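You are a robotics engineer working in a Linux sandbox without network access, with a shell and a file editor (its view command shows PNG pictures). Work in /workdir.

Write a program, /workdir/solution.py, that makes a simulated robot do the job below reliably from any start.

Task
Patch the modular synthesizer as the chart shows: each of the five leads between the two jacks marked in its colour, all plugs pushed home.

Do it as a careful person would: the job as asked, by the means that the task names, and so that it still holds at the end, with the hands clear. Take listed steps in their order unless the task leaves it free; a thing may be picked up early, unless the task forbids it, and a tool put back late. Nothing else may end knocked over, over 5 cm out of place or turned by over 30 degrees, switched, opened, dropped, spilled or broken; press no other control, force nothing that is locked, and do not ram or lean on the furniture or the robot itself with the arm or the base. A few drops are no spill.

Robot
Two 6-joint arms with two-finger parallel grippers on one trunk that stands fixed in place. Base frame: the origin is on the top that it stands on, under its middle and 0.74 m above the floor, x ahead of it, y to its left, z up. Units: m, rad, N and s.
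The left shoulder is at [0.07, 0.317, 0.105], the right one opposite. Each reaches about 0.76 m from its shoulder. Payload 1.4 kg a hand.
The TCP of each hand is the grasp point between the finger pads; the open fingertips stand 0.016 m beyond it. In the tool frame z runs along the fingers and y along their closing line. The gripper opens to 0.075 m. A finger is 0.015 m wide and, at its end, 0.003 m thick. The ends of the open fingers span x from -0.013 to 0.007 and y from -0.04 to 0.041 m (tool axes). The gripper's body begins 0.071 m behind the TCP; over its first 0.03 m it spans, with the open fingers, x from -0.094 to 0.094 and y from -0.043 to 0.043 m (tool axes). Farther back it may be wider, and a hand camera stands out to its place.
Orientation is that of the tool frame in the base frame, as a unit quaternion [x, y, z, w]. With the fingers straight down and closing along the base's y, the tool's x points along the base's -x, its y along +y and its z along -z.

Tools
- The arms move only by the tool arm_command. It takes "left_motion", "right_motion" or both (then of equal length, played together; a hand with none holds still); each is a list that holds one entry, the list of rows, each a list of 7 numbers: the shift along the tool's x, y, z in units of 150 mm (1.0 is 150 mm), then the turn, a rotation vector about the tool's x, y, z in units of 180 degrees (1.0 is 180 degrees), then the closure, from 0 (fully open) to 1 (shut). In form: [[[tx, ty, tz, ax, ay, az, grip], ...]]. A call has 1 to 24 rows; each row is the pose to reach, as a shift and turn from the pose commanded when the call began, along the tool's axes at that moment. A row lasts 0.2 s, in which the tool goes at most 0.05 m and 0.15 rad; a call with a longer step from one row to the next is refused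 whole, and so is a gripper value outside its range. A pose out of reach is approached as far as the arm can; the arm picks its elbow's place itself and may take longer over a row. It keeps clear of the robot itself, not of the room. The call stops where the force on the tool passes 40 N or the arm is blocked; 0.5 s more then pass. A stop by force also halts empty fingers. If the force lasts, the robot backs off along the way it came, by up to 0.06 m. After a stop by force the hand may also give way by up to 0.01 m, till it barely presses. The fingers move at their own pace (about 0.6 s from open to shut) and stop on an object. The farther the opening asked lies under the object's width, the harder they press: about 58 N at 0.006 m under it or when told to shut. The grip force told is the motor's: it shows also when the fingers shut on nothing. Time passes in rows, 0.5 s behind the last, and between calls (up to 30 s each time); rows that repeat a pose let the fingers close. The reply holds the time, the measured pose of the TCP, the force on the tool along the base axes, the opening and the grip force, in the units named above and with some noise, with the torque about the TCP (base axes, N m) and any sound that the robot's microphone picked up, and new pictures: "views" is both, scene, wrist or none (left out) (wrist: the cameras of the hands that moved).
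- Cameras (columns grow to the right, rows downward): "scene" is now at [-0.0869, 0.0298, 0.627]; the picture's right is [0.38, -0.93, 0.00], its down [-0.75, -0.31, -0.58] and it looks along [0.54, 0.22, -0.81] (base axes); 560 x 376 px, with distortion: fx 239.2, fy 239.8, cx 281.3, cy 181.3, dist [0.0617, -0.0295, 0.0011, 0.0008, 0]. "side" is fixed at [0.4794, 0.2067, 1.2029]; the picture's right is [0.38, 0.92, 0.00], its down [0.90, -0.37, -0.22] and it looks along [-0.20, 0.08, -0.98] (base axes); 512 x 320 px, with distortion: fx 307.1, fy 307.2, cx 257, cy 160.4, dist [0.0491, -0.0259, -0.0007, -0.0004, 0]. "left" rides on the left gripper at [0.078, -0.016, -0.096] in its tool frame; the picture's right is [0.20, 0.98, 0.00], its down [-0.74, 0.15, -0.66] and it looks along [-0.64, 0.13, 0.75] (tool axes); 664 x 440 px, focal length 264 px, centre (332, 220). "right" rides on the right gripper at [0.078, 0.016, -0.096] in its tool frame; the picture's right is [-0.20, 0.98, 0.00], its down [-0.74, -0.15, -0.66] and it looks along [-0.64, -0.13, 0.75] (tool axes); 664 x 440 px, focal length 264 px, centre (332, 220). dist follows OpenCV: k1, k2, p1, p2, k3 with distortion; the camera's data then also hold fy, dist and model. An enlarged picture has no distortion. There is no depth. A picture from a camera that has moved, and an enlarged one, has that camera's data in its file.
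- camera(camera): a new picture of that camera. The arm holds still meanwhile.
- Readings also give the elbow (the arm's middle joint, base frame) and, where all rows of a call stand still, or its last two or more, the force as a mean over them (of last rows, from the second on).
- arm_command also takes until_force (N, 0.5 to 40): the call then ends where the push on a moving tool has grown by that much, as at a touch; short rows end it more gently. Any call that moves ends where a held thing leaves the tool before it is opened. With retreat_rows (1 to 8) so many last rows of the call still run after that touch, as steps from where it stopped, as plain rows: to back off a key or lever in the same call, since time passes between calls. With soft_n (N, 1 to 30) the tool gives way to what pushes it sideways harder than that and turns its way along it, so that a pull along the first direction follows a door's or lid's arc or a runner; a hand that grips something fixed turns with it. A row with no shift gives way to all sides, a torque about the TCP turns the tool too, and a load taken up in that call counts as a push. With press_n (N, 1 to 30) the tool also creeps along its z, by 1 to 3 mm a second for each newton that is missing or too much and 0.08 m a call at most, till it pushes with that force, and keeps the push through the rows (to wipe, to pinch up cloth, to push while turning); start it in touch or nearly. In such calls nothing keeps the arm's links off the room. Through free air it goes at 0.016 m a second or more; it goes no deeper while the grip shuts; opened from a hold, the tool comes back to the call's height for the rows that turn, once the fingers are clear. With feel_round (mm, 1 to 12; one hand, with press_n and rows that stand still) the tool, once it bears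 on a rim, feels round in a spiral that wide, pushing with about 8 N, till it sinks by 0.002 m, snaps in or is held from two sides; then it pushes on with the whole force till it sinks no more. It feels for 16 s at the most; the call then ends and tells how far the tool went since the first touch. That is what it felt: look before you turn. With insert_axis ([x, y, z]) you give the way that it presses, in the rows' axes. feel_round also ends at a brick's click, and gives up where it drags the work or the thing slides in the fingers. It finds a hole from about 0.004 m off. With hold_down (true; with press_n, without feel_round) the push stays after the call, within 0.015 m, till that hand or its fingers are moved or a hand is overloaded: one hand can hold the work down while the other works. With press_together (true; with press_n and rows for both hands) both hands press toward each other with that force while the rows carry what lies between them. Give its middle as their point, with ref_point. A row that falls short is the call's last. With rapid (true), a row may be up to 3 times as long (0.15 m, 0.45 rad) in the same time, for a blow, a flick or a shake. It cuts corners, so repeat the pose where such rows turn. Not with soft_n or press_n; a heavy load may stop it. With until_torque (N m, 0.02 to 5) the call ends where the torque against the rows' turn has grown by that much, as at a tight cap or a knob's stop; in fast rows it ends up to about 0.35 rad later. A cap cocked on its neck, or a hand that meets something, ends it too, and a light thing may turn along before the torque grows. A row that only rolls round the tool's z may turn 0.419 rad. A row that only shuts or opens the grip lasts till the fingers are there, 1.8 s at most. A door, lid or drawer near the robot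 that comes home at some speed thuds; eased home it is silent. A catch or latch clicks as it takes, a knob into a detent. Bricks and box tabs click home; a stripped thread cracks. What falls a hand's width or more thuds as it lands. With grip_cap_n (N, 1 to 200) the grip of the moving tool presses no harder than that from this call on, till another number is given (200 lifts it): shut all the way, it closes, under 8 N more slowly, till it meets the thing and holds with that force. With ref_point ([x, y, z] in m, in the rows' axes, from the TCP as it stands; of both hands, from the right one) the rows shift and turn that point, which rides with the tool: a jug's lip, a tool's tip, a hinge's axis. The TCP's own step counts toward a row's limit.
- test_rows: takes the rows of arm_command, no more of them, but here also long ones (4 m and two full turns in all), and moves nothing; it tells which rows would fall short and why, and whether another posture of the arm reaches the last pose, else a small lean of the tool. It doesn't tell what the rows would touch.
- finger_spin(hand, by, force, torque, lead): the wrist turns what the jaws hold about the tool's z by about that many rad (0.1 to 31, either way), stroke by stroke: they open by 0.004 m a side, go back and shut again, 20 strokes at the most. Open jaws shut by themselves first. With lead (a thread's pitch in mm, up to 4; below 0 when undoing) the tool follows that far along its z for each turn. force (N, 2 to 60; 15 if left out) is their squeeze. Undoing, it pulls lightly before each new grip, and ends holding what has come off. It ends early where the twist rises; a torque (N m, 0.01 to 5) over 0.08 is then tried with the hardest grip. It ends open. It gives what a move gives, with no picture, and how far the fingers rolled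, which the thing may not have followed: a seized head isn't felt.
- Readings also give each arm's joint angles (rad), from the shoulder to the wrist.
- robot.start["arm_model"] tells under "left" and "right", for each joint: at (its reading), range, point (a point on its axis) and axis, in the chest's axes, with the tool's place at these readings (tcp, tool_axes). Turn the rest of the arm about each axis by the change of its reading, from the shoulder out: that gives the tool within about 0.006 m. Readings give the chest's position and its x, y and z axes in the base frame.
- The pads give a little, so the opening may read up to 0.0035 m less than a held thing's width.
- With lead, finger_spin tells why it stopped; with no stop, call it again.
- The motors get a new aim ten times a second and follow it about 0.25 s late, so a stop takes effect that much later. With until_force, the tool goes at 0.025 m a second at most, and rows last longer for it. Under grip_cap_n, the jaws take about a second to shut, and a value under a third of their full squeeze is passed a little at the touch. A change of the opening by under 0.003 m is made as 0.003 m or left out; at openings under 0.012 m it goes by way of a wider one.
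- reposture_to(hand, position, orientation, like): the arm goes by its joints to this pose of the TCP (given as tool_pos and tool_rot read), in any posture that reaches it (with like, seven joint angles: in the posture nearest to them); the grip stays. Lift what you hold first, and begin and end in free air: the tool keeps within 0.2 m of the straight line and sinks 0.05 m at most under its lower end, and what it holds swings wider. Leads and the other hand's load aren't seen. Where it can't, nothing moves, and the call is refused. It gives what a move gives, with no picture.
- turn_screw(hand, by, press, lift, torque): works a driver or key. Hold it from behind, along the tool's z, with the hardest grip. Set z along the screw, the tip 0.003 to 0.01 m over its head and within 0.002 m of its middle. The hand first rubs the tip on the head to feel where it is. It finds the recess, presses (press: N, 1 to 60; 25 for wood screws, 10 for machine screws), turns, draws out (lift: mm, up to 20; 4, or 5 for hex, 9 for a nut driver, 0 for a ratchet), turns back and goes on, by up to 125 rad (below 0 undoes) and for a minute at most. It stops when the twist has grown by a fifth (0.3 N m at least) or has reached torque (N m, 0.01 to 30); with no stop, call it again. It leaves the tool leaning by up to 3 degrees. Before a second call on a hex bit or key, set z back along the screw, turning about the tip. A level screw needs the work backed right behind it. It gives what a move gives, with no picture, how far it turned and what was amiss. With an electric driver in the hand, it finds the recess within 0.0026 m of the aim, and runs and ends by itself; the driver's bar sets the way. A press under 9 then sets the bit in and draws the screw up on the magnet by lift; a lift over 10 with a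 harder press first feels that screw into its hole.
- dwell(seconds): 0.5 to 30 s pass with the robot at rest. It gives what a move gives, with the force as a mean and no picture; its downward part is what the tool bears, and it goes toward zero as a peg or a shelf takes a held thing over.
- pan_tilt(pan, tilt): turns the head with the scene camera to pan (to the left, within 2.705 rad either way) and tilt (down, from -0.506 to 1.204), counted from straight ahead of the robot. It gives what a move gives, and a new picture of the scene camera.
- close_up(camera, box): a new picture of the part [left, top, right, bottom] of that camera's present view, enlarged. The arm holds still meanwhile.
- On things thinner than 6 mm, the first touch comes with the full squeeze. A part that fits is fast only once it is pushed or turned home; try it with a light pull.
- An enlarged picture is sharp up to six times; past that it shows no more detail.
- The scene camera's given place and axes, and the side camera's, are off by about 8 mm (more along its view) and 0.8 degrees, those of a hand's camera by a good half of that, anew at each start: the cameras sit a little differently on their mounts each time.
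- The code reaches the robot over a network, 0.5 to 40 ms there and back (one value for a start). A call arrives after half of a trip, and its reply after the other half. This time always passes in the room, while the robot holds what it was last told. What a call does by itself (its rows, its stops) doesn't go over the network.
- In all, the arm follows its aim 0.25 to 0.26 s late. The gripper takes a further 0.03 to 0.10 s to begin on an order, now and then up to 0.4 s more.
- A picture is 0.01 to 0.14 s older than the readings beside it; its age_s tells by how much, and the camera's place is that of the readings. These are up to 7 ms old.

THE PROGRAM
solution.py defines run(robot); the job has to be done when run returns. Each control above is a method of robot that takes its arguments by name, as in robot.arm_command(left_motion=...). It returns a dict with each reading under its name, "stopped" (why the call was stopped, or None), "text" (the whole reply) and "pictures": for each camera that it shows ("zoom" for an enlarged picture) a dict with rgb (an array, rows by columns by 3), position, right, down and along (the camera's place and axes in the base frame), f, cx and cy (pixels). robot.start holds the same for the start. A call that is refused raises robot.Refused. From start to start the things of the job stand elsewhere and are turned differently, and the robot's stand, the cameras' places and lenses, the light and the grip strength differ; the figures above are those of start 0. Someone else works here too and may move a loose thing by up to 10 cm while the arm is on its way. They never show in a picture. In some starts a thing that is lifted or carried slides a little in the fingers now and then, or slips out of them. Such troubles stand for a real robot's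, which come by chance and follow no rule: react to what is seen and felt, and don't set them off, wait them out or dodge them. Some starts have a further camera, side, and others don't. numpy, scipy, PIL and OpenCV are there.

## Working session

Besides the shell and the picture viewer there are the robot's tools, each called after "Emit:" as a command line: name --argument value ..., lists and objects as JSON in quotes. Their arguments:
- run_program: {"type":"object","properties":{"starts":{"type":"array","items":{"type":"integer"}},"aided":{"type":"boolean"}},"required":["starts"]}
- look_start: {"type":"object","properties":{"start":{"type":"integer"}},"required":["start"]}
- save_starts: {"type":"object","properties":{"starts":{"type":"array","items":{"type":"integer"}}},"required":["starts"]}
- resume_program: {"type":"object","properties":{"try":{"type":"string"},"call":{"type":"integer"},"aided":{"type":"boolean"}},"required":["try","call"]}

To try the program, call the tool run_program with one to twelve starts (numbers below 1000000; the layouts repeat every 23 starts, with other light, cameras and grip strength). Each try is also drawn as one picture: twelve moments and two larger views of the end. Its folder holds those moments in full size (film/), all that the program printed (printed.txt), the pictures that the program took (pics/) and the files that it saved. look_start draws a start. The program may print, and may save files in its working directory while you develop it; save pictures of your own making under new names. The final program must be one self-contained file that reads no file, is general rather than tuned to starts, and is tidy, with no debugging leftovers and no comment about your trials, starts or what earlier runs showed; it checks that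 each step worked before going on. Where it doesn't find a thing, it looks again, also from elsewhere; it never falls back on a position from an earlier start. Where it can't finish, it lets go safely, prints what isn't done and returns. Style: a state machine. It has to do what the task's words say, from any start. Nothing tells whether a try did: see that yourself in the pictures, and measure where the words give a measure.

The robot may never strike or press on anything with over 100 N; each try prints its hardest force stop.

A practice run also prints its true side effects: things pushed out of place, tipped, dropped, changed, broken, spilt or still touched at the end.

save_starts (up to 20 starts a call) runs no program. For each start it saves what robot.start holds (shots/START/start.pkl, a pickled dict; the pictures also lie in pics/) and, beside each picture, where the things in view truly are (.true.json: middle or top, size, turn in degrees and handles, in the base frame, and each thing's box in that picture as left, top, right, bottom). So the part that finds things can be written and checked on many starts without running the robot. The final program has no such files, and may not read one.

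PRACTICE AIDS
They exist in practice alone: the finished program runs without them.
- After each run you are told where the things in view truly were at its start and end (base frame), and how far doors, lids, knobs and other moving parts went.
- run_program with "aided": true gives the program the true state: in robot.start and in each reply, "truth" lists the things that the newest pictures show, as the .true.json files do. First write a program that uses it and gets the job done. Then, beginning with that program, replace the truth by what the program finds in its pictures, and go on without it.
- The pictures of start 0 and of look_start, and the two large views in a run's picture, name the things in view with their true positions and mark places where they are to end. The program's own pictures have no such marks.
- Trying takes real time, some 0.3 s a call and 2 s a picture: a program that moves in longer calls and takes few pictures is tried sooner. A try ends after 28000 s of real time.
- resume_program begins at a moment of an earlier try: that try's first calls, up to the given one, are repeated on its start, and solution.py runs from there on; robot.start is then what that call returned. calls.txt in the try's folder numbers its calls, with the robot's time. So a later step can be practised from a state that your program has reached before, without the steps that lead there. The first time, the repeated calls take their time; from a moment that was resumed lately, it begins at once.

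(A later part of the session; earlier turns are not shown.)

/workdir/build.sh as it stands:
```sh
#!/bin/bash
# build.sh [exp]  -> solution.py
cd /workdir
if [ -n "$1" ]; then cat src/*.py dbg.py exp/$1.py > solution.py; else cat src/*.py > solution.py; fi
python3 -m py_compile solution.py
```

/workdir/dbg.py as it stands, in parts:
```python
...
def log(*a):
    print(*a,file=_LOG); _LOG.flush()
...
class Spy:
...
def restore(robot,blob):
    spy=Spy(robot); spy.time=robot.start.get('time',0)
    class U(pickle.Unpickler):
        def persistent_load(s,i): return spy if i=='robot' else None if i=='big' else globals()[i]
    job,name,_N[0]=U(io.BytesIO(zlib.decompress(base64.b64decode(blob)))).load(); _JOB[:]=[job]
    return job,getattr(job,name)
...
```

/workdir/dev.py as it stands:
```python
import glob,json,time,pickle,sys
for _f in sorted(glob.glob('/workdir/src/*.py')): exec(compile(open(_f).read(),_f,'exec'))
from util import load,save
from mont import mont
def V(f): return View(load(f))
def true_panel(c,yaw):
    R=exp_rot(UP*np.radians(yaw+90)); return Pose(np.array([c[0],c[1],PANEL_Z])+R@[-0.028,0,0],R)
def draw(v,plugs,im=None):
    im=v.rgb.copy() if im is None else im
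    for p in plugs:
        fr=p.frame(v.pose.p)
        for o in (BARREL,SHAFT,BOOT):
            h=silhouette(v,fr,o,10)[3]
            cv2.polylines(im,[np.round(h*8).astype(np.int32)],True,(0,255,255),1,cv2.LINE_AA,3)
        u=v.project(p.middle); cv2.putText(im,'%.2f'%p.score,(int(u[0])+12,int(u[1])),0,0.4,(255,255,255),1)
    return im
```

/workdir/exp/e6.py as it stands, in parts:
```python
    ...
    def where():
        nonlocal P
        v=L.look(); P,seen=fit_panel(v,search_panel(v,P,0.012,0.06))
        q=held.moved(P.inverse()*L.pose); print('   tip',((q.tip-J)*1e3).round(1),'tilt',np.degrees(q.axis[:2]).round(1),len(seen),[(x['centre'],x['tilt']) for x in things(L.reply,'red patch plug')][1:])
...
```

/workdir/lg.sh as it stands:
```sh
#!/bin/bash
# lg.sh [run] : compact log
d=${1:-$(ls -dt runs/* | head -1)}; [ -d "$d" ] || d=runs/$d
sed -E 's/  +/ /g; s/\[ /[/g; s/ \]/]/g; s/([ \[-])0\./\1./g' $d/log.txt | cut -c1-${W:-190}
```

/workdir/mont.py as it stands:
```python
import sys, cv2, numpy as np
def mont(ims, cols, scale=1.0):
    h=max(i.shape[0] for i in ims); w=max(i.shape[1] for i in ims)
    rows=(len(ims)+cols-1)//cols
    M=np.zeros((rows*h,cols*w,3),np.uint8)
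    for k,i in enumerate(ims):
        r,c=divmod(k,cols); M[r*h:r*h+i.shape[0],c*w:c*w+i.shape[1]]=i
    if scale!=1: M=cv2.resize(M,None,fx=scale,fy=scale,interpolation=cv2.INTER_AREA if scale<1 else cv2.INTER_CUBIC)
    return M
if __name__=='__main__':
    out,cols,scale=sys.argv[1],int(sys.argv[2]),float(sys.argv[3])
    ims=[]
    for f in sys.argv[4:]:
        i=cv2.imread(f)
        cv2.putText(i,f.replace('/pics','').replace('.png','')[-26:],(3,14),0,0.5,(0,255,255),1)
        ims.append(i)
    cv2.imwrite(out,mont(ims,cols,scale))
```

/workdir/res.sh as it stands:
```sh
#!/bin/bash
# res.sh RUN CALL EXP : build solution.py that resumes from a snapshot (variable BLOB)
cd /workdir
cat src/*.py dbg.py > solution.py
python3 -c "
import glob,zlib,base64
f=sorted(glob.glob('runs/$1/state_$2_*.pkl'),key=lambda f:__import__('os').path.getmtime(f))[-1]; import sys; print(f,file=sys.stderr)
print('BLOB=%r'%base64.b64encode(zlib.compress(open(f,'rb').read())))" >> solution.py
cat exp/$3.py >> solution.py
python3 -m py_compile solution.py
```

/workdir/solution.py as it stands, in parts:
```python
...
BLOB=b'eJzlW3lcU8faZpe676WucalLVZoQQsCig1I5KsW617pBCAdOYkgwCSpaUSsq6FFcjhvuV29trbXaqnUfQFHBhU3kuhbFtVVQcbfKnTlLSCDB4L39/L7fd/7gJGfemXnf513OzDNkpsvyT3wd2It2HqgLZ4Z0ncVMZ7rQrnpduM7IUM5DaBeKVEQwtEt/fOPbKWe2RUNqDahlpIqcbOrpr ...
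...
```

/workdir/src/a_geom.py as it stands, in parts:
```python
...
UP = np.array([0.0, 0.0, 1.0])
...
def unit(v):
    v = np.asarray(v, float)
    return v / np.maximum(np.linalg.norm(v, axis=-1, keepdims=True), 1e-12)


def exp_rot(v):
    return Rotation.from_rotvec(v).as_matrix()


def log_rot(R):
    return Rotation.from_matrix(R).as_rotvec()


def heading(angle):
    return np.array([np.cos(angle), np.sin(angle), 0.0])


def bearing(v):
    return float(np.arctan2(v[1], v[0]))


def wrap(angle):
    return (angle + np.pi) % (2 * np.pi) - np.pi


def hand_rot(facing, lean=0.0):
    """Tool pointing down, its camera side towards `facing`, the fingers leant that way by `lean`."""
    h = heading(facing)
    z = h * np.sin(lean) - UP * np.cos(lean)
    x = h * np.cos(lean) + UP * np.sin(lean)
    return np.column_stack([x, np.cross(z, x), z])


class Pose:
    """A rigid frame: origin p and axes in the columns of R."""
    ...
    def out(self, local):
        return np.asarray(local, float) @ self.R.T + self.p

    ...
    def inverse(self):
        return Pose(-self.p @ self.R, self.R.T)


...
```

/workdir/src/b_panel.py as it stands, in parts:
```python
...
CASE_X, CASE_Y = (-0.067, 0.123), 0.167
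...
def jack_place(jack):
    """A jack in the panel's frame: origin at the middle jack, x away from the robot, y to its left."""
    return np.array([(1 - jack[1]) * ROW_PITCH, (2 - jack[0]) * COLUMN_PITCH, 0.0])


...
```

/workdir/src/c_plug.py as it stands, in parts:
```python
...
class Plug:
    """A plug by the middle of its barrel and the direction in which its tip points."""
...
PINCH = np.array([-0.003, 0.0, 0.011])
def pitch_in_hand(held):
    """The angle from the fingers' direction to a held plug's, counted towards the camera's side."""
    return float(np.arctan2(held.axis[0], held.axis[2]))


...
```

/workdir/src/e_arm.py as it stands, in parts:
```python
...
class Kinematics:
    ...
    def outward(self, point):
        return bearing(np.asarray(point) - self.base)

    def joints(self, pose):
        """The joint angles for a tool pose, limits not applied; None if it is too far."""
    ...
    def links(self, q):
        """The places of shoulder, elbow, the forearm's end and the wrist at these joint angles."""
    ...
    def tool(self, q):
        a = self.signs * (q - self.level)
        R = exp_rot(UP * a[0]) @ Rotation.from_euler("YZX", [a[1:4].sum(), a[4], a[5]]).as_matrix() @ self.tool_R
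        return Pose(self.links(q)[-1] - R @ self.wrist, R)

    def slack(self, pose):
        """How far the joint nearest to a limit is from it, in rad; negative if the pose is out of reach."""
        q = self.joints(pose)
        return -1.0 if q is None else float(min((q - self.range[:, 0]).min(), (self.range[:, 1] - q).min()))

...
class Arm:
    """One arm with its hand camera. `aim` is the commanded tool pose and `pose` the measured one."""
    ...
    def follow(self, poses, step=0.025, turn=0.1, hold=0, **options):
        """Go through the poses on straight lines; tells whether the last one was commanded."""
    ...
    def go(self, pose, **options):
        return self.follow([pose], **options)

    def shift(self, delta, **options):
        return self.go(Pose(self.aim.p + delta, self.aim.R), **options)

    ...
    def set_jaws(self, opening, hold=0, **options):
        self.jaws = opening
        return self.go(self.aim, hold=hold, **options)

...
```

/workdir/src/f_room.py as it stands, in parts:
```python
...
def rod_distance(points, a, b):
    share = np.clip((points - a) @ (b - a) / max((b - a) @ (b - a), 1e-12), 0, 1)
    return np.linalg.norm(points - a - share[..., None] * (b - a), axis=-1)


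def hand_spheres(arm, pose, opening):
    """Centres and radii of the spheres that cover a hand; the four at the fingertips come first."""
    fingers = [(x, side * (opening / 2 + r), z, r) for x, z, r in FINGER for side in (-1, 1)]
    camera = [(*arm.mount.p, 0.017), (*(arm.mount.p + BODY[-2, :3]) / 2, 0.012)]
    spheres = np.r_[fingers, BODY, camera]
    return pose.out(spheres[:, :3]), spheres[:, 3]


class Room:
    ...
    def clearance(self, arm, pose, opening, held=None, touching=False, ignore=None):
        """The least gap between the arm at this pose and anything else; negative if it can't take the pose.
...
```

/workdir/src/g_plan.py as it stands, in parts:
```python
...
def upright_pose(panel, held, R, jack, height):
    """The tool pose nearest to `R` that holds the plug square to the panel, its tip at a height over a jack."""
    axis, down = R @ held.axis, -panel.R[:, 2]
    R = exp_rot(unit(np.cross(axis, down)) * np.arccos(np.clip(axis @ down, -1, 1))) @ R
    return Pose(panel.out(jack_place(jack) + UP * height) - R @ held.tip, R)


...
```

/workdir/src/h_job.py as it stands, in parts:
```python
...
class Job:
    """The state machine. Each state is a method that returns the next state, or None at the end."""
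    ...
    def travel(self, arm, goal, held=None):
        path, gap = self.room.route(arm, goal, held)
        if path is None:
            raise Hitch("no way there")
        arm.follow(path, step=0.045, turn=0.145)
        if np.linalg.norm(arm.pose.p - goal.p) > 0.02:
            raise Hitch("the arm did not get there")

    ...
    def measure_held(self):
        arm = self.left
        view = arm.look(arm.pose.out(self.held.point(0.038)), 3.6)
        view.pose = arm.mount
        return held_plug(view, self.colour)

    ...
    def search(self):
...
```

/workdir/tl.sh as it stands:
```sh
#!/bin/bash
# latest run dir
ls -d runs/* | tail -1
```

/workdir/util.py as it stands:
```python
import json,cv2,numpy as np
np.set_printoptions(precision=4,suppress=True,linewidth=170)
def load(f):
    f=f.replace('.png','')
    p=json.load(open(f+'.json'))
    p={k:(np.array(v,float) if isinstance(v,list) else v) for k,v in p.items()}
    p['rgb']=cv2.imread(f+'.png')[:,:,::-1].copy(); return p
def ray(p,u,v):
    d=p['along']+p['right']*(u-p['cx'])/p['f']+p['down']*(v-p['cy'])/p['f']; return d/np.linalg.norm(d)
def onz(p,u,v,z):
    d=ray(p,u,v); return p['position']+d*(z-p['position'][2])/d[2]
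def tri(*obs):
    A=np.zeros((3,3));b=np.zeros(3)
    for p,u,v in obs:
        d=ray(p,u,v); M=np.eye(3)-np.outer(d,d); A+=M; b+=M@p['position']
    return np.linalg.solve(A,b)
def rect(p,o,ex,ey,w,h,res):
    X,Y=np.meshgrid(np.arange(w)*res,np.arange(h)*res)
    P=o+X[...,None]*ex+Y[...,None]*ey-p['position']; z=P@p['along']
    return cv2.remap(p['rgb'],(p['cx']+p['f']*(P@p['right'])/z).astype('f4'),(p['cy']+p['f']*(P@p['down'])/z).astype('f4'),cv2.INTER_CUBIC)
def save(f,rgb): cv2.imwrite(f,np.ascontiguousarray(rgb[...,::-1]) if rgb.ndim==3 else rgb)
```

Emit:
resume_program --try "014_start2" --call 18 --aided true

```text
start 2: the program ran to its end; ended at 56 s after 17 calls; force stops 0; side effects: ms yellow lead a is still touched; picture: runs/016_start2/film.png
truly, at the start (base frame, m): red patch lead middle [0.288, 0.696, 0.003]; red patch plug middle [0.3, 0.571, 0.007], turned 178.0 degrees; red patch plug middle [0.26, 0.574, 0.007], turned 178.0 degrees; yellow patch lead middle [0.201, -0.286, 0.003]; yellow patch plug middle [0.252, -0.172, 0.007], turned -31.0 degrees; yellow patch plug middle [0.286, -0.194, 0.007], turned -32.0 degrees; green patch lead middle [0.481, 0.741, 0.003]; green patch plug middle [0.455, 0.617, 0.007], turned 152.0 degrees; green patch plug middle [0.421, 0.637, 0.007], turned 151.0 degrees; blue patch lead middle [0.34, -0.217, 0.003]; blue patch plug middle [0.324, -0.094, 0.007], turned 0.0 degrees; blue patch plug middle [0.364, -0.095, 0.007], turned 0.0 degrees; purple patch lead middle [0.469, -0.289, 0.003]; purple patch plug middle [0.416, -0.175, 0.007], turned 18.0 degrees; purple patch plug middle [0.455, -0.165, 0.007], turned 17.0 degrees; modular synthesizer middle [0.239, 0.204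, 0.04], turned -91.0 degrees
truly, at the end (base frame, m): red patch lead middle [0.288, 0.696, 0.003]; red patch plug middle [0.3, 0.571, 0.007], turned 178.0 degrees; red patch plug middle [0.26, 0.574, 0.007], turned 178.0 degrees; yellow patch lead middle [0.344, -0.094, 0.03]; yellow patch plug middle [0.221, -0.082, 0.062], turned -72.0 degrees; yellow patch plug middle [0.227, -0.061, 0.007], turned -88.0 degrees; green patch lead middle [0.481, 0.741, 0.003]; green patch plug middle [0.455, 0.617, 0.007], turned 152.0 degrees; green patch plug middle [0.421, 0.637, 0.007], turned 151.0 degrees; blue patch lead middle [0.34, -0.217, 0.003]; blue patch plug middle [0.324, -0.092, 0.007], turned -1.0 degrees; blue patch plug middle [0.364, -0.095, 0.007], turned -2.0 degrees; purple patch lead middle [0.469, -0.289, 0.003]; purple patch plug middle [0.416, -0.175, 0.007], turned 18.0 degrees; purple patch plug middle [0.455, -0.165, 0.007], turned 17.0 degrees; modular synthesizer middle [0.239, 0.204, 0.04], turned -91.0 degrees
```

```bash
cd /workdir && ./lg.sh | head -40; cat $(./tl.sh)/printed.txt | tail -5
```

```text
 pic call 19 close_up left ('y', [.251, -.162, .061], 90) ('y', [.288, -.196, .007], 90)
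 held yellow [-.003 .0026 .0134] ax[.99 .03 -.12] dir1 pitch96 s0.77 tip [.0441 .0038 .0077]
L .047266974613933095 slant 36.865810526214226 [.005, .006, .041, .043]
 route 19 gap .026 top .08
 l t40.4 p [.245 -.084 .068] z [.85 -.15 -.51] f168 err [.3 .9 -3.9] F [-.3 -2.5 -1.1] o .0126 53.1
 l t41.3 p [.244 -.085 .053] z [.85 -.15 -.5] f169 err [-.9 -.1 -1.] F [.6 5.3 -.3] o .0126 52.9
 l t42.0 p [.244 -.085 .05] z [.85 -.15 -.5] f170 err [-.3 .6 -.4] F [.1 -1.3 .1] o .0126 53.2
 l t42.7 p [.244 -.085 .045] z [.85 -.15 -.5] f170 err [-.2 -.1 -.7] F [-.9 -1.3 -.2] o .0126 52.9
 l t43.5 p [.244 -.085 .042] z [.85 -.15 -.5] f170 err [-.4 .1 .3] F [.3 -.7 .1] o .0126 52.7
 l t44.2 p [.245 -.086 .041] z [.85 -.15 -.5] f170 err [-.1 -1. 3.1] F [-1.2 -.5 1.7] o .0126 52.9
 l t45.0 p [.245 -.086 .041] z [.86 -.15 -.49] f171 err [.2 -1.1 7.] F [-1.1 .5 2.9] o .0126 52.8
 pic call 27 camera left ('y', [.252, -.088, .031], 36) ('y', [.228, -.057, .007], 88)
 l t46.2 p [.245 -.086 .041] z [.86 -.15 -.49] f171 err [.3 -1. 7.] F [-.7 .8 2.3] o .0133 5.9
 l t49.0 p [.218 -.08 .042] z [.86 -.14 -.5] f169 err [1.4 .3 -1.9] F [.4 -.2 -1.4] o .0133 5.9
 pic call 30 close_up left ('y', [.227, -.081, .031], 37) ('y', [.228, -.057, .007], 90)
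 held yellow [-.0006 .0028 .0172] ax[.83 -.03 -.56] dir-1 pitch123 s0.48 tip [.0389 .0015 -.0092]
 l t54.1 p [.224 -.082 .051] z [.2 -.04 -.98] f169 err [-.6 -.1 -.9] F [-.7 1.5 -1.1] o .0133 6.1
 pic call 32 close_up left ('y', [.221, -.082, .035], 85) ('y', [.227, -.063, .007], 87)
 held yellow [-.0027 .0028 .0129] ax[.99 .01 -.14] dir0 pitch97 s0.79 tip [.0444 .0031 .0065]
 l t55.3 p [.224 -.082 .051] z [.2 -.04 -.98] f169 err [-.6 -.2 -.8] F [-.5 .7 -.8] o .0126 52.7
 l t56.2 p [.222 -.082 .078] z [.2 -.03 -.98] f169 err [-2. -. -3.9] F [-2.7 5.8 -2.8] o .0126 53.4
 pic call 35 close_up left ('y', [.221, -.082, .062], 85) ('y', [.227, -.061, .007], 87)
 held yellow [-.0029 .0027 .0132] ax[.99 .01 -.13] dir0 pitch97 s0.75 tip [.0442 .0034 .007]
```

```bash
cd /workdir && cat > exp/pc.py <<'EOF'
def run(robot):
    job,_=restore(robot,BLOB); a=job.left; room=job.room
    held=job.held=job.measure_held()
    pinch = held.middle + (PINCH - held.middle) @ held.axis * held.axis
    L,pitch=np.linalg.norm(held.tip-pinch),pitch_in_hand(held)
    tip=room.panel.out([0.06,-CASE_Y-0.002,-0.036]); h=room.panel.R[:,1]; f=bearing(h)
    def pose(lean,slant,over=0):
        R=hand_rot(f,lean); return Pose(tip+L*(UP*np.cos(slant)-h*np.sin(slant))+h*over-R@pinch,R)
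    l0=np.radians(-15); s0=pitch+l0
    log('L',L,'slant',np.degrees(s0),[round(room.clearance(a,pose(l,s),0.014),3) for l,s in ((l0,s0),(l0,0),(-0.1,0))])
    job.travel(a,pose(l0,s0,-0.025),held)
    a.set_jaws(0.0,grip_cap_n=2)
    a.go(pose(l0,s0,0.012),step=0.008)
    for s in (60,35,15,5):
        a.follow([pose(l0,np.radians(s),0.012)],step=0.005,turn=0.06)
        job.measure_held()
    a.follow([pose(l0,np.radians(s),0.022)],step=0.005,turn=0.06)
    job.measure_held()
    a.set_jaws(0.0,hold=1,grip_cap_n=200)
    a.shift(-h*0.04)
    job.measure_held()
EOF
./res.sh 014_start2 18 pc
```

```text
runs/014_start2/state_18_turn_plug.pkl
```

Emit:
resume_program --try "014_start2" --call 18 --aided true

```text
start 2: the program ran to its end; ended at 52 s after 17 calls; force stops 0; side effects: ms yellow lead a is still touched; ms yellow lead is still touched; picture: runs/017_start2/film.png
truly, at the start (base frame, m): red patch lead middle [0.288, 0.696, 0.003]; red patch plug middle [0.3, 0.571, 0.007], turned 178.0 degrees; red patch plug middle [0.26, 0.574, 0.007], turned 178.0 degrees; yellow patch lead middle [0.201, -0.286, 0.003]; yellow patch plug middle [0.252, -0.172, 0.007], turned -31.0 degrees; yellow patch plug middle [0.286, -0.194, 0.007], turned -32.0 degrees; green patch lead middle [0.481, 0.741, 0.003]; green patch plug middle [0.455, 0.617, 0.007], turned 152.0 degrees; green patch plug middle [0.421, 0.637, 0.007], turned 151.0 degrees; blue patch lead middle [0.34, -0.217, 0.003]; blue patch plug middle [0.324, -0.094, 0.007], turned 0.0 degrees; blue patch plug middle [0.364, -0.095, 0.007], turned 0.0 degrees; purple patch lead middle [0.469, -0.289, 0.003]; purple patch plug middle [0.416, -0.175, 0.007], turned 18.0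 degrees; purple patch plug middle [0.455, -0.165, 0.007], turned 17.0 degrees; modular synthesizer middle [0.239, 0.204, 0.04], turned -91.0 degrees
truly, at the end (base frame, m): red patch lead middle [0.288, 0.696, 0.003]; red patch plug middle [0.3, 0.571, 0.007], turned 178.0 degrees; red patch plug middle [0.26, 0.574, 0.007], turned 178.0 degrees; yellow patch lead middle [0.205, -0.08, 0.075]; yellow patch plug middle [0.263, 0.008, 0.067], turned -90.0 degrees; yellow patch plug middle [0.291, -0.17, 0.007], turned 74.0 degrees; green patch lead middle [0.481, 0.741, 0.003]; green patch plug middle [0.455, 0.617, 0.007], turned 152.0 degrees; green patch plug middle [0.421, 0.637, 0.007], turned 151.0 degrees; blue patch lead middle [0.345, -0.218, 0.003]; blue patch plug middle [0.326, -0.094, 0.007], turned -177.0 degrees; blue patch plug middle [0.364, -0.095, 0.007], turned -2.0 degrees; purple patch lead middle [0.469, -0.289, 0.003]; purple patch plug middle [0.416, -0.175, 0.007], turned 18.0 degrees; purple patch plug middle [0.455, -0.165, 0.007], turned 17.0 degrees; modular synthesizer middle [0.239, 0.204, 0.04], turned -91.0 degrees
```

```bash
cd /workdir && ./lg.sh | sed "s/('y', [^)]*)$//" | head -40; cat $(./tl.sh)/printed.txt | tail -5
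```

```text
 pic call 19 close_up left ('y', [.251, -.162, .061], 90) 
 held yellow [-.0031 .0027 .0135] ax[.99 .02 -.12] dir1 pitch96 s0.73 tip [.0441 .0038 .0078]
L .04721410896139971 slant 81.8422688834235 [.026, .005, .006]
 route 14 gap .024 top .08
 l t39.4 p [.261 -.033 .046] z [-.01 -.25 -.97] f88 err [-1. -.7 -2.5] F [1.2 -3.6 .1] o .0126 53.1
 l t40.6 p [.262 -.033 .046] z [-.01 -.25 -.97] f88 err [-.6 -.4 -2.8] F [.8 -1.3 -.6] o .0133 5.9
 l t42.1 p [.263 -.003 .048] z [-. -.28 -.96] f88 err [-.3 -7.4 -.5] F [1.3 -5.1 .1] o .0133 6.2
 l t43.5 p [.263 -. .063] z [-.01 -.29 -.96] f88 err [-.1 -11. -3.] F [-.9 -1.1 -1.6] o .0133 5.8
 pic call 24 close_up left ('y', [.261, .001, .047], 74) 
 held yellow [-.0033 .0028 .0133] ax[1. .01 .01] dir0 pitch89 s0.65 tip [.0442 .0032 .0137]
 l t45.7 p [.264 .01 .081] z [-. -.31 -.95] f88 err [.6 -14.7 .3] F [-.2 -2.6 -.6] o .0133 4.6
 pic call 26 close_up left ('y', [.262, .008, .063], 49) 
 held yellow [-.0047 .0031 .0139] ax[.92 -.01 .38] dir0 pitch67 s0.60 tip [.0391 .0027 .0321]
 l t47.3 p [.265 .028 .09] z [-. -.3 -.96] f88 err [1.5 -10.7 1.8] F [2.2 -3.7 -.1] o .0133 4.8
 pic call 28 close_up left ('y', [.264, .021, .069], 23) 
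 held yellow [-.0064 .0029 .0141] ax[.56 .01 .83] dir0 pitch33 s0.68 tip [.0201 .0032 .0536]
 l t48.4 p [.265 .037 .091] z [-. -.29 -.96] f88 err [1.5 -10.5 1.9] F [1.1 -2.7 -.7] o .0133 4.7
 pic call 30 close_up left ('y', [.264, .026, .07], 12) 
 held yellow [-.0035 .0017 .0087] ax[.31 .02 .95] dir4 pitch17 s0.81 tip [.0109 .0029 .0539]
 l t49.5 p [.266 .042 .091] z [-. -.31 -.95] f88 err [1.5 -15. 1.7] F [.3 -3.9 .4] o .0133 4.1
 pic call 32 close_up left ('y', [.264, .03, .07], 6) 
 held yellow [-.0087 .0028 .0123] ax[.18 .04 .98] dir11 pitch10 s0.66 tip [-.0001 .0045 .0589]
 l t50.7 p [.266 .043 .091] z [-. -.31 -.95] f88 err [1.4 -14.3 1.8] F [. -3.6 .2] o .0126 52.2
 l t51.6 p [.262 .018 .089] z [-.01 -.26 -.96] f88 err [-.8 1. -.7] F [-2.7 4.6 -2.1] o .0126 52.7
 pic call 35 close_up left ('y', [.263, .008, .067], 8) 
 held yellow [-.0068 .0023 .0122] ax[.29 .02 .96] dir3 pitch16 s0.71 tip [.0069 .0031 .0577]
```

```bash
cd /workdir; cat > exp/tr.py <<'EOF'
def run(robot):
    job=Job(Spy(robot)); a=job.left
    job.travel(a,Pose([0.25,0.3,0.25],hand_rot(np.pi,-0.4)))
    def test(poses):
        steps=[a.aim.inverse()*p for p in poses]
        m=[[*map(float,s.p/0.15),*map(float,log_rot(s.R)/np.pi),0.82] for s in steps]
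        return job.robot.test_rows(left_motion=[m])
    import time
    rng=np.random.default_rng(1); out=[]
    for k in range(400):
        r=rng.uniform(0.08,0.19); d=rng.uniform(-1.3,1.3); f=d+np.pi+rng.uniform(-2,2); lean=rng.uniform(-0.5,0.1)
        R=exp_rot(heading(f)*rng.normal(0,0.05))@hand_rot(f,lean)
        p=Pose(a.kin.base+r*heading(d)+UP*rng.uniform(0.04,0.15),R)
        g=job.room.clearance(a,p,0.014)
        if not -0.05<g<0.04: continue
        try: rep=test([p])
        except robot.Refused as e: log('refused',e); continue
        if len(out)<4: log(list(rep.keys()),rep['text'])
        out.append((p.p,p.R,g,rep['text']))
    pickle.dump(out,open('tr.pkl','wb')); log(len(out),job.robot.time)
EOF
./build.sh tr
```

```text
(no output)
```

Emit:
run_program --starts '[0]'

```text
start 0: the program ran to its end; ended at 10 s after 216 calls; force stops 0; side effects: none; picture: runs/018_start0/film.png
truly, at the start (base frame, m): red patch lead middle [0.25, 0.752, 0.003]; red patch plug middle [0.289, 0.633, 0.007], turned -169.0 degrees; red patch plug middle [0.249, 0.627, 0.007], turned -169.0 degrees; yellow patch lead middle [0.272, -0.258, 0.003]; yellow patch plug middle [0.257, -0.134, 0.007], turned 0.0 degrees; yellow patch plug middle [0.297, -0.136, 0.007], turned -1.0 degrees; green patch lead middle [0.371, 0.716, 0.003]; green patch plug middle [0.412, 0.597, 0.007], turned -168.0 degrees; green patch plug middle [0.373, 0.591, 0.007], turned -168.0 degrees; blue patch lead middle [0.383, -0.141, 0.003]; blue patch plug middle [0.339, -0.024, 0.007], turned 14.0 degrees; blue patch plug middle [0.378, -0.016, 0.007], turned 15.0 degrees; purple patch lead middle [0.5, -0.245, 0.003]; purple patch plug middle [0.421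, -0.148, 0.007], turned -152.0 degrees; purple patch plug middle [0.455, -0.129, 0.007], turned 29.0 degrees; modular synthesizer middle [0.23, 0.317, 0.04], turned -92.0 degrees
truly, at the end (base frame, m): red patch lead middle [0.25, 0.752, 0.003]; red patch plug middle [0.289, 0.633, 0.007], turned -169.0 degrees; red patch plug middle [0.249, 0.627, 0.007], turned -169.0 degrees; yellow patch lead middle [0.272, -0.258, 0.003]; yellow patch plug middle [0.257, -0.134, 0.007], turned 0.0 degrees; yellow patch plug middle [0.297, -0.136, 0.007], turned -1.0 degrees; green patch lead middle [0.371, 0.716, 0.003]; green patch plug middle [0.412, 0.597, 0.007], turned -168.0 degrees; green patch plug middle [0.373, 0.591, 0.007], turned -168.0 degrees; blue patch lead middle [0.383, -0.141, 0.003]; blue patch plug middle [0.339, -0.024, 0.007], turned 14.0 degrees; blue patch plug middle [0.378, -0.016, 0.007], turned 15.0 degrees; purple patch lead middle [0.5, -0.245, 0.003]; purple patch plug middle [0.421, -0.148, 0.007], turned -152.0 degrees; purple patch plug middle [0.455, -0.129, 0.007], turned 29.0 degrees; modular synthesizer middle [0.23, 0.317, 0.04], turned -92.0 degrees
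```

```bash
cd /workdir && W=400 ./lg.sh | head -20; cat $(./tl.sh)/printed.txt | tail -5; python3 - <<'EOF'
import pickle,glob,re,collections
o=pickle.load(open(sorted(glob.glob('runs/*/tr.pkl'))[-1],'rb'))
print(collections.Counter(re.sub(r'[\d.]+','#',t[3]) for t in o).most_common(8))
EOF
```

```text
 route 16 gap .078 top .25
 l t3.8 p [.251 .3 .249] z [.38 . -.92] f-179 err [.7 -.2 -1.] F [-1. 2.1 -3.4] o .075 .0
['stopped', 'text', 'every row is in reach', 'pictures'] every row is in reach
['stopped', 'text', 'every row is in reach', 'pictures'] every row is in reach
['stopped', 'text', 'every row is in reach', 'pictures'] every row is in reach
['stopped', 'text', 'left hand would fall short', 'pictures'] left hand would fall short: row 1 (row 1: the arm would meet the robot's body; short by .012 m and .0 rad; no clear posture reaches the last pose from here; it does with the tool turned by [-.157, .192, -.087] rad about the base axes)
215 3.8
[('every row is in reach', 113), ("left hand would fall short: row # (row #: the arm would meet the robot's body; short by # m and # rad; no clear posture reaches the last pose from here)", 35), ("left hand would fall short: row # (row #: the arm would meet the robot's body; short by # m and # rad; no clear posture reaches the last pose from here; it does with the tool turned by [-#, #, -#] rad about the base axes)", 20), ("left hand would fall short: row # (row #: the arm would meet the robot's body; short by # m and # rad; no clear posture reaches the last pose from here; it does with the tool turned by [#, #, #] rad about the base axes)", 14), ("left hand would fall short: row # (row #: the arm would meet the robot's body; short by # m and # rad; no clear posture reaches the last pose from here; it does with the tool turned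 by [-#, #, #] rad about the base axes)", 14), ("left hand would fall short: row # (row #: the arm would meet the robot's body; short by # m and # rad; no clear posture reaches the last pose from here; it does with the tool turned by [#, #, -#] rad about the base axes)", 9), ("left hand would fall short: row # (row #: the arm would meet the robot's body; short by # m and # rad; no clear posture reaches the last pose from here; it does with the tool turned by [-#, -#, -#] rad about the base axes)", 5), ("left hand would fall short: row # (row #: the arm would meet the robot's body; short by # m and # rad; no clear posture reaches the last pose from here; it does with the tool turned by [#, -#, #] rad about the base axes)", 2)]
```

```bash
cd /workdir && cat > t2.py <<'EOF'
from dev import *
import re
np.set_printoptions(precision=3,suppress=True,linewidth=200)
o=pickle.load(open('runs/018_start0/tr.pkl','rb'))
class R: start=pickle.load(open('shots/0/start.pkl','rb'))
a=Arm(R,'left')
rows=[]
for p,Rm,g,t in o:
    ok='every row' in t; m=re.search(r'short by ([\d.]+) m',t)
    pose=Pose(p,Rm); q=a.kin.joints(pose); sh,el,fo,_=a.kin.links(q)
    pts,rad=hand_spheres(a,pose,0.014)
    g1=rod_distance(pts,a.kin.base,sh)-rad-0.045; g2=rod_distance(pts,sh,el)-rad-0.035
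    rows.append((min(g1.min(),g2.min()),ok,float(m.group(1)) if m else 0,g1.min(),g1.argmin(),g2.min(),g2.argmin(),*np.round(pts[-2]-a.kin.base,3),q[1]))
rows.sort()
print(len(pts),a.kin.shoulder)
for r in rows:
    if (r[1] and r[0]<-0.002) or (not r[1] and r[0]>-0.004): print(np.array(r,float))
EOF
python3 t2.py | head -70
```

```text
26 [0.02  0.105]
[-0.005  1.     0.     0.006  9.    -0.005 24.    -0.008 -0.037  0.169 -0.712]
[-0.004  0.     0.037 -0.004  8.     0.006  8.     0.015  0.065  0.177 -0.571]
[-0.003  0.     0.018 -0.003 24.     0.006 24.     0.036  0.052  0.143 -0.652]
[-0.002  0.     0.051 -0.002 14.     0.008 14.     0.094  0.077  0.156 -0.765]
[-0.002  0.     0.009 -0.002 24.     0.008 24.     0.073 -0.015  0.122 -0.479]
[-0.002  0.     0.06   0.001 24.    -0.002 24.    -0.041 -0.011  0.149 -0.929]
[-0.001  0.     0.051 -0.001 24.     0.007 24.     0.02   0.059  0.148 -0.549]
[-0.001  0.     0.004 -0.001 13.     0.009 13.    -0.033 -0.077  0.131 -0.845]
[-0.001  0.     0.023 -0.001 24.     0.006 24.     0.049  0.041  0.139 -0.411]
[-0.001  0.     0.047 -0.001 10.     0.009 10.     0.128  0.021  0.173 -0.838]
[ 0.     0.     0.057  0.    13.     0.01  13.     0.131 -0.007  0.12  -0.705]
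[ 0.001  0.     0.047  0.001  9.     0.011  9.    -0.044 -0.118  0.178 -0.757]
[ 0.001  0.     0.049  0.001 12.     0.011 12.     0.091  0.02   0.149 -0.807]
[ 0.002  0.     0.014  0.002 13.     0.012 13.     0.009 -0.091  0.146 -0.685]
[ 0.003  0.     0.024  0.012 13.     0.003 24.     0.052  0.003  0.163 -0.464]
[ 0.003  0.     0.005  0.015 24.     0.003 24.     0.042 -0.01   0.175 -0.552]
[ 0.004  0.     0.038  0.004 24.     0.007 24.    -0.018  0.052  0.151 -0.678]
[ 0.005  0.     0.023  0.005  8.     0.015  8.     0.055  0.04   0.171 -0.838]
[ 0.005  0.     0.133  0.005  0.     0.014 24.    -0.038  0.02   0.217 -0.677]
[ 0.005  0.     0.031  0.005  9.     0.015  9.     0.084 -0.069  0.18  -0.621]
[ 0.005  0.     0.022  0.005  9.     0.015  9.     0.026 -0.105  0.177 -0.598]
[ 0.006  0.     0.036  0.006 19.     0.016 19.     0.133 -0.036  0.1   -0.71 ]
[ 0.007  0.     0.04   0.007 12.     0.017 12.     0.099  0.046  0.138 -0.735]
[ 0.008  0.     0.063  0.008 11.     0.018 11.     0.13   0.063  0.183 -0.795]
[ 0.01   0.     0.029  0.01   9.     0.02   9.     0.123  0.014  0.171 -0.772]
[ 0.011  0.     0.031  0.011 13.     0.021 13.     0.059 -0.14   0.123 -0.648]
[ 0.011  0.     0.018  0.011 12.     0.021 12.     0.053  0.059  0.162 -0.592]
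[ 0.013  0.     0.032  0.013  9.     0.023  9.     0.1    0.009  0.191 -0.476]
[ 0.014  0.     0.045  0.014 18.     0.024 18.     0.095 -0.019  0.114 -0.761]
[ 0.015  0.     0.048  0.015  9.     0.025  9.    -0.019 -0.13   0.189 -0.621]
[ 0.015  0.     0.028  0.015 12.     0.025 12.     0.104  0.007  0.118 -0.65 ]
[ 0.016  0.     0.027  0.016  9.     0.026  9.     0.054 -0.127  0.189 -0.609]
[ 0.016  0.     0.032  0.016 13.     0.026 13.     0.152 -0.024  0.13  -0.609]
[ 0.017  0.     0.023  0.017 18.     0.027 18.     0.092  0.06   0.096 -0.624]
[ 0.017  0.     0.048  0.017 19.     0.027 19.     0.017 -0.163  0.14  -0.638]
[ 0.018  0.     0.015  0.018  9.     0.028  9.     0.113 -0.033  0.195 -0.542]
[ 0.018  0.     0.005  0.018 12.     0.028 12.     0.03   0.079  0.153 -0.64 ]
[ 0.019  0.     0.022  0.019 12.     0.029 12.    -0.004  0.114  0.149 -0.648]
[ 0.019  0.     0.032  0.019 10.     0.029 10.    -0.016  0.133  0.206 -0.646]
[ 0.019  0.     0.028  0.019 24.     0.029 24.     0.084 -0.029  0.128 -0.631]
[ 0.02   0.     0.017  0.02  12.     0.027 24.     0.079  0.007  0.155 -0.464]
[ 0.02   0.     0.017  0.02   9.     0.03   9.     0.096 -0.096  0.191 -0.577]
[ 0.021  0.     0.034  0.021 12.     0.031 12.     0.102 -0.034  0.149 -0.663]
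[ 0.022  0.     0.013  0.022  8.     0.032  8.     0.015  0.12   0.176 -0.766]
[ 0.023  0.     0.004  0.023  8.     0.033  8.     0.008  0.097  0.194 -0.679]
[ 0.026  0.     0.006  0.026 15.     0.036 15.     0.024 -0.178  0.169 -0.679]
[ 0.028  0.     0.012  0.028 13.     0.038 13.     0.037 -0.172  0.126 -0.514]
[ 0.029  0.     0.007  0.029  9.     0.039  9.    -0.011 -0.155  0.19  -0.592]
[ 0.03   0.     0.004  0.03  12.     0.04  12.     0.103 -0.031  0.173 -0.505]
[ 0.03   0.     0.013  0.03  13.     0.04  13.     0.102  0.024  0.162 -0.364]
[ 0.108  0.     0.205  0.108  1.     0.117  9.    -0.006 -0.208  0.248 -0.242]
```

```bash
cd /workdir && cat > t2.py <<'EOF'
from dev import *
import re
from scipy.optimize import differential_evolution
np.set_printoptions(precision=3,suppress=True,linewidth=200)
o=pickle.load(open('runs/018_start0/tr.pkl','rb'))
class R: start=pickle.load(open('shots/0/start.pkl','rb'))
a=Arm(R,'left')
D=[]
for p,Rm,g,t in o:
    ok='every row' in t; m=re.search(r'short by ([\d.]+) m',t)
    if m and float(m.group(1))>0.12: continue
    pose=Pose(p,Rm); q=a.kin.joints(pose); sh,el,fo,_=a.kin.links(q)
    D.append((pose,ok,float(m.group(1)) if m else 0,sh,el))
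P=np.array([d[0].p for d in D]); RR=np.array([d[0].R for d in D]); ok=np.array([d[1] for d in D]); SH=np.array([d[3] for d in D]); EL=np.array([d[4] for d in D])
def seg(p,a_,b):
    s=np.clip(np.sum((p-a_)*(b-a_),-1)/np.sum((b-a_)**2,-1),0,1); return np.linalg.norm(p-a_-s[:,None]*(b-a_),axis=1)
def gap(x):
    g=[]
    base=np.tile(a.kin.base,(len(P),1)); top=base+UP*x[0]
    for loc,r,r2 in (([x[1],0,x[2]],x[3],x[4]),([0.078,-0.016,-0.096],x[5],x[6]),([x[7],0,x[8]],x[9],x[10])):
        p=P+RR@np.array(loc); g+=[seg(p,base,top)-r,seg(p,SH,EL)-r2]
    return np.array(g)
def loss(x):
    g=gap(x).min(0); return np.sum(np.logaddexp(0,np.where(ok,-g,g)/0.002).clip(0,4))
b=[(0.02,0.15),(-0.06,0.06),(-0.06,0.02),(0.04,0.16),(0.02,0.14),(0.02,0.13),(0.02,0.1),(-0.1,0.02),(-0.16,-0.03),(0.03,0.16),(0.02,0.14)]
r=differential_evolution(loss,b,seed=0,maxiter=400,tol=1e-4); print(r.x,r.fun)
g=gap(r.x); gm=g.min(0); print('wrong',[(round(v,3),bool(k)) for v,k in zip(gm,ok) if (v>0)!=k], np.bincount(g.argmin(0)[~ok]))
EOF
python3 t2.py
```

```text
[ 0.077 -0.025 -0.051  0.137  0.045  0.094  0.052 -0.032 -0.03   0.032  0.103] 33.48972047473335
wrong [(np.float64(-0.016), True), (np.float64(-0.0), True), (np.float64(0.0), False), (np.float64(0.004), False), (np.float64(-0.001), True), (np.float64(-0.018), True), (np.float64(0.001), False), (np.float64(0.003), False), (np.float64(-0.005), True), (np.float64(0.003), False), (np.float64(0.006), False), (np.float64(0.002), False)] [48  0 26 16  0 10]
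```

```bash
cd /workdir && cat > exp/tr.py <<'EOF'
def run(robot):
    import re
    job=Job(Spy(robot)); a=job.left
    job.travel(a,Pose([0.25,0.3,0.25],hand_rot(np.pi,-0.4)))
    def test(poses):
        steps=[a.aim.inverse()*p for p in poses]
        m=[[*map(float,s.p/0.15),*map(float,log_rot(s.R)/np.pi),0.82] for s in steps]
        return job.robot.test_rows(left_motion=[m])
    rng=np.random.default_rng(1); out=[]
    while len(out)<500:
        r=rng.uniform(0.075,0.16); d=rng.uniform(-1.2,1.2); f=d+np.pi+rng.uniform(-2.05,2.05); lean=rng.uniform(-0.7,0.6)
        R=exp_rot(heading(f)*rng.normal(0,0.03))@hand_rot(f,lean)
        p=Pose(a.kin.base+r*heading(d)+UP*rng.uniform(0.04,0.12),R)
        way=unit(heading(d)*rng.uniform(0.3,1.5)+UP*rng.uniform(0,1))
        ps=[Pose(p.p+way*s,R) for s in np.arange(0.088,-0.001,-0.004)]
        if min(a.kin.slack(q) for q in ps)<0.02: continue
        rep=test(ps); m=re.search(r'row (\d+): ([^;]*); short by ([\d.]+) m',rep['text'])
        if m and int(m.group(1))==1: continue
        if m:
            k=int(m.group(1))-1; out.append((ps[k].p+way*float(m.group(3)),R,0,m.group(2)))
        else: out.append((p.p,R,1,''))
    pickle.dump(out,open('tr.pkl','wb')); log(len(out),sum(o[2] for o in out),set(o[3] for o in out))
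EOF
./build.sh tr
```

```text
(no output)
```

Emit:
run_program --starts '[0]' --aided true

```text
start 0: the program ran to its end; ended at 21 s after 529 calls; force stops 0; side effects: none; picture: runs/019_start0/film.png
truly, at the start (base frame, m): red patch lead middle [0.25, 0.752, 0.003]; red patch plug middle [0.289, 0.633, 0.007], turned -169.0 degrees; red patch plug middle [0.249, 0.627, 0.007], turned -169.0 degrees; yellow patch lead middle [0.272, -0.258, 0.003]; yellow patch plug middle [0.257, -0.134, 0.007], turned 0.0 degrees; yellow patch plug middle [0.297, -0.136, 0.007], turned -1.0 degrees; green patch lead middle [0.371, 0.716, 0.003]; green patch plug middle [0.412, 0.597, 0.007], turned -168.0 degrees; green patch plug middle [0.373, 0.591, 0.007], turned -168.0 degrees; blue patch lead middle [0.383, -0.141, 0.003]; blue patch plug middle [0.339, -0.024, 0.007], turned 14.0 degrees; blue patch plug middle [0.378, -0.016, 0.007], turned 15.0 degrees; purple patch lead middle [0.5, -0.245, 0.003]; purple patch plug middle [0.421, -0.148, 0.007], turned -152.0 degrees; purple patch plug middle [0.455, -0.129, 0.007], turned 29.0 degrees; modular synthesizer middle [0.23, 0.317, 0.04], turned -92.0 degrees
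truly, at the end (base frame, m): red patch lead middle [0.25, 0.752, 0.003]; red patch plug middle [0.289, 0.633, 0.007], turned -169.0 degrees; red patch plug middle [0.249, 0.627, 0.007], turned -169.0 degrees; yellow patch lead middle [0.272, -0.258, 0.003]; yellow patch plug middle [0.257, -0.134, 0.007], turned 0.0 degrees; yellow patch plug middle [0.297, -0.136, 0.007], turned -1.0 degrees; green patch lead middle [0.371, 0.716, 0.003]; green patch plug middle [0.412, 0.597, 0.007], turned -168.0 degrees; green patch plug middle [0.373, 0.591, 0.007], turned -168.0 degrees; blue patch lead middle [0.383, -0.141, 0.003]; blue patch plug middle [0.339, -0.024, 0.007], turned 14.0 degrees; blue patch plug middle [0.378, -0.016, 0.007], turned 15.0 degrees; purple patch lead middle [0.5, -0.245, 0.003]; purple patch plug middle [0.421, -0.148, 0.007], turned -152.0 degrees; purple patch plug middle [0.455, -0.129, 0.007], turned 29.0 degrees; modular synthesizer middle [0.23, 0.317, 0.04], turned -92.0 degrees
```

```bash
cd /workdir && W=400 ./lg.sh | tail -1; cat $(./tl.sh)/printed.txt | tail -5; cat > t2.py <<'EOF'
from dev import *
np.set_printoptions(precision=4,suppress=True,linewidth=200)
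o=pickle.load(open('runs/019_start0/tr.pkl','rb'))
class R: start=pickle.load(open('shots/0/start.pkl','rb'))
a=Arm(R,'left')
P=np.array([d[0] for d in o]); RR=np.array([d[1] for d in o]); free=np.array([d[2] for d in o])>0
L=np.array([a.kin.links(a.kin.joints(Pose(d[0],d[1]))) for d in o]); SH,EL=L[:,0],L[:,1]
def seg(p,a_,b):
    s=np.clip(np.sum((p-a_)*(b-a_),-1)/np.sum((b-a_)**2,-1),0,1); return np.linalg.norm(p-a_-s[:,None]*(b-a_),axis=1)
base=np.tile(a.kin.base,(len(P),1))
def gap(x):
    g=[]
    for s in x[3:].reshape(-1,4):
        p=P+RR@s[:3]; g+=[seg(p,base,base+UP*x[0])-s[3]-x[1],seg(p,SH,EL)-s[3]-x[2]]
    return np.array(g)
def res(x):
    g=gap(x).min(0); return np.r_[np.where(free,np.minimum(g,0),g),(x[1]-0.05)*0.1]
rng=np.random.default_rng(0)
for n in (2,3,4):
    best=None
    for t in range(12):
        S=np.array([[0.078,-0.016,-0.096,0.04],[-0.025,0,-0.05,0.08],[0,0,0,0.04],[-0.04,0,-0.12,0.05]])[:n]+rng.normal(0,0.015,(n,4))
        r=least_squares(res,np.r_[0.08,0.05,0.04,S.ravel()],loss='soft_l1',f_scale=0.002)
        if best is None or r.cost<best.cost: best=r
    x=best.x; g=gap(x); e=res(x); print(n,x[:3],'\n',x[3:].reshape(-1,4),'\n',np.percentile(e[:-1][~free],[0,2,10,50,90,98,100]),np.bincount(g.argmin(0)[~free]))
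EOF
python3 t2.py
```

```text
500 247 {'', "the arm would meet the robot's body"}
2 [0.0749 0.05   0.0202] 
 [[ 0.0744 -0.0194 -0.1431  0.0572]
 [-0.029  -0.     -0.0484  0.0859]] 
 [-0.0217 -0.0114 -0.0049  0.0006  0.0079  0.0204  0.0392] [  2  88 115  48]
3 [-0.0001  0.0563 -0.008 ] 
 [[ 0.0771 -0.0195 -0.1392  0.0819]
 [-0.015   0.0366 -0.053   0.0856]
 [-0.0081 -0.0414 -0.0523  0.0792]] 
 [-0.0138 -0.0081 -0.0046  0.0005  0.0069  0.0192  0.0371] [ 0 94 13 76  9 61]
4 [-0.0001  0.1559  0.0941] 
 [[ 0.0774 -0.0196 -0.1386 -0.0206]
 [-0.0095  0.0409 -0.0484 -0.023 ]
 [-0.0054 -0.0451 -0.0518 -0.0269]
 [-0.0753  0.0013 -0.0976  0.0289]] 
 [-0.0102 -0.0076 -0.0045  0.0003  0.0053  0.0193  0.0383] [ 0 94  9 69  1 62  4 14]
```

```bash
cd /workdir && cat >> dev.py <<'EOF'
def truth(s):
    T={}
    for f in sorted(glob.glob('/workdir/shots/%d/pics/*.true.json'%s)):
        d=json.load(open(f))
        for t in (d if isinstance(d,list) else d.get('things',d)): T[(t['name'],tuple(t['centre']))]=t
    return list(T.values())
def start_of(s):
    class R: start=pickle.load(open('/workdir/shots/%d/start.pkl'%s,'rb'))
    return R
def panel_of(s):
    t=[t for t in truth(s) if 'synth' in t['name']][0]; return true_panel(t['centre'],t['yaw'])
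EOF
cat > t3.py <<'EOF'
from dev import *
np.set_printoptions(precision=3,suppress=True,linewidth=200)
a=Arm(start_of(0),'left'); kin=a.kin
def jac(q):
    p=kin.tool(q); J=np.zeros((6,6))
    for i in range(6):
        d=kin.tool(q+1e-5*np.eye(6)[i]); J[:,i]=np.r_[d.p-p.p,log_rot(d.R@p.R.T)]/1e-5
    return J
K=np.array([62,62,62,10,10,10.])
def own(pose):
    q=kin.joints(pose); sh,el,_,_=kin.links(q); p=pose.out([[0.0744,-0.0194,-0.1431],[-0.029,0,-0.0484]]); r=np.array([.0572,.0859])
    return min((rod_distance(p,kin.base,kin.base+UP*0.075)-r-0.05).min(),(rod_distance(p,sh,el)-r-0.0202).min())
out=[]
for s in range(23):
    pan=panel_of(s)
    for jack in [(0,2),(1,2),(2,2),(3,2),(1,1),(2,1)]:
        r=np.linalg.norm((pan.out(jack_place(jack))-kin.base)[:2]); out.append((r,s,jack,pan))
out.sort(key=lambda o:o[0])
print([round(o[0],3) for o in out[:60]])
for r,s,jack,pan in [out[i] for i in (0,2,5,10,15,20,30,40)]:
    line=[]
    for pitch in np.radians([-40,-30,-20,-10,0,10,20,30,45]):
        ax=np.array([np.sin(pitch),0,np.cos(pitch)]); held=Plug('red',PINCH+0.0*ax,ax); best=(-1,0); n=0
        for f in np.radians(np.arange(0,360,5)):
            ps=[upright_pose(pan,held,hand_rot(f,-pitch),jack,h) for h in (0.015,-0.03)]
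            if min(kin.slack(p) for p in ps)<0.03: continue
            q=kin.joints(ps[1]); F=np.array([0,0,-20.]); w=np.r_[F,np.cross(ps[1].R@held.tip,F)]
            c=kin.tool(q+jac(q).T@w/K)
            if kin.slack(c)<0.0: continue
            g=min(own(p) for p in ps+[c]); n+=g>0
            if g>best[0]: best=(g,np.degrees(wrap(f-kin.outward(ps[0].p)-np.pi)))
        line.append('%4d/%4d/%2d'%(best[0]*1e3,best[1],n))
    print('%.3f'%r,s,jack,*line)
EOF
python3 t3.py
```

```text
Traceback (most recent call last):
  File "/workdir/t3.py", line 15, in <module>
    pan=panel_of(s)
  File "/workdir/dev.py", line 27, in panel_of
    t=[t for t in truth(s) if 'synth' in t['name']][0]; return true_panel(t['centre'],t['yaw'])
      ~~~~~~~~~~~~~~~~~~~~~~~~~~~~~~~~~~~~~~~~~~~~~^^^
IndexError: list index out of range
```

```bash
cd /workdir && python3 -c "
from dev import *
print([s for s in range(40) if not any('synth' in t['name'] for t in truth(s))])" && python3 - <<'EOF'
s=open('/workdir/dev.py').read()
s=s.replace("t=[t for t in truth(s) if 'synth' in t['name']][0]; return true_panel(t['centre'],t['yaw'])","t=[t for k in range(s%23,40,23) for t in truth(k) if 'synth' in t['name']]; return true_panel(t[0]['centre'],t[0]['yaw']) if t else None")
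open('/workdir/dev.py','w').write(s)
EOF
sed -i 's/^    pan=panel_of(s)$/    pan=panel_of(s)\n    if pan is None: continue/' t3.py; python3 t3.py
```

```text
[10, 18, 21, 33]
[np.float64(0.096), np.float64(0.096), np.float64(0.096), np.float64(0.097), np.float64(0.097), np.float64(0.097), np.float64(0.099), np.float64(0.1), np.float64(0.101), np.float64(0.101), np.float64(0.102), np.float64(0.103), np.float64(0.104), np.float64(0.105), np.float64(0.105), np.float64(0.105), np.float64(0.106), np.float64(0.106), np.float64(0.107), np.float64(0.11), np.float64(0.11), np.float64(0.113), np.float64(0.113), np.float64(0.113), np.float64(0.114), np.float64(0.114), np.float64(0.115), np.float64(0.117), np.float64(0.118), np.float64(0.12), np.float64(0.12), np.float64(0.121), np.float64(0.122), np.float64(0.122), np.float64(0.122), np.float64(0.123), np.float64(0.123), np.float64(0.123), np.float64(0.124), np.float64(0.124), np.float64(0.129), np.float64(0.129), np.float64(0.129), np.float64(0.13), np.float64(0.13), np.float64(0.13), np.float64(0.13), np.float64(0.131), np.float64(0.132), np.float64(0.136), np.float64(0.136), np.float64(0.137), np.float64(0.137), np.float64(0.137), np.float64(0.138), np.float64(0.139), np.float64(0.139), np.float64(0.14), np.float64(0.141), np.float64(0.142)]
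0.096 20 (1, 2) -1000/   0/ 0 -1000/   0/ 0 -1000/   0/ 0 -1000/   0/ 0 -1000/   0/ 0  -27/   3/ 0  -47/  46/ 0  -61/ -34/ 0 -1000/   0/ 0
0.096 14 (2, 2) -1000/   0/ 0 -1000/   0/ 0 -1000/   0/ 0 -1000/   0/ 0 -1000/   0/ 0  -27/   5/ 0  -46/  47/ 0  -62/ -32/ 0 -1000/   0/ 0
0.097 14 (1, 2) -1000/   0/ 0 -1000/   0/ 0 -1000/   0/ 0 -1000/   0/ 0 -1000/   0/ 0  -26/   2/ 0  -45/ -50/ 0  -60/  35/ 0 -1000/   0/ 0
0.102 6 (1, 2) -1000/   0/ 0 -1000/   0/ 0 -1000/   0/ 0 -1000/   0/ 0    1/  21/ 1  -22/   6/ 0  -40/  53/ 0  -55/  38/ 0 -1000/   0/ 0
0.105 5 (2, 2) -1000/   0/ 0 -1000/   0/ 0 -1000/   0/ 0 -1000/   0/ 0    3/  23/ 4  -20/   7/ 0  -37/  55/ 0  -52/  40/ 0  -96/   2/ 0
0.110 11 (2, 2) -1000/   0/ 0 -1000/   0/ 0 -1000/   0/ 0 -1000/   0/ 0    8/  22/ 9  -16/  12/ 0  -32/  59/ 0  -46/ -46/ 0  -71/ -14/ 0
0.120 22 (1, 2) -1000/   0/ 0 -1000/   0/ 0 -1000/   0/ 0 -1000/   0/ 0   16/  25/18   -7/  15/ 0  -22/ -68/ 0  -35/ -53/ 0  -58/ -27/ 0
0.129 20 (2, 2) -1000/   0/ 0 -1000/   0/ 0 -1000/   0/ 0 -1000/   0/ 0   23/  26/24    0/  16/ 0  -14/  73/ 0  -25/  58/ 0  -47/ -36/ 0
```

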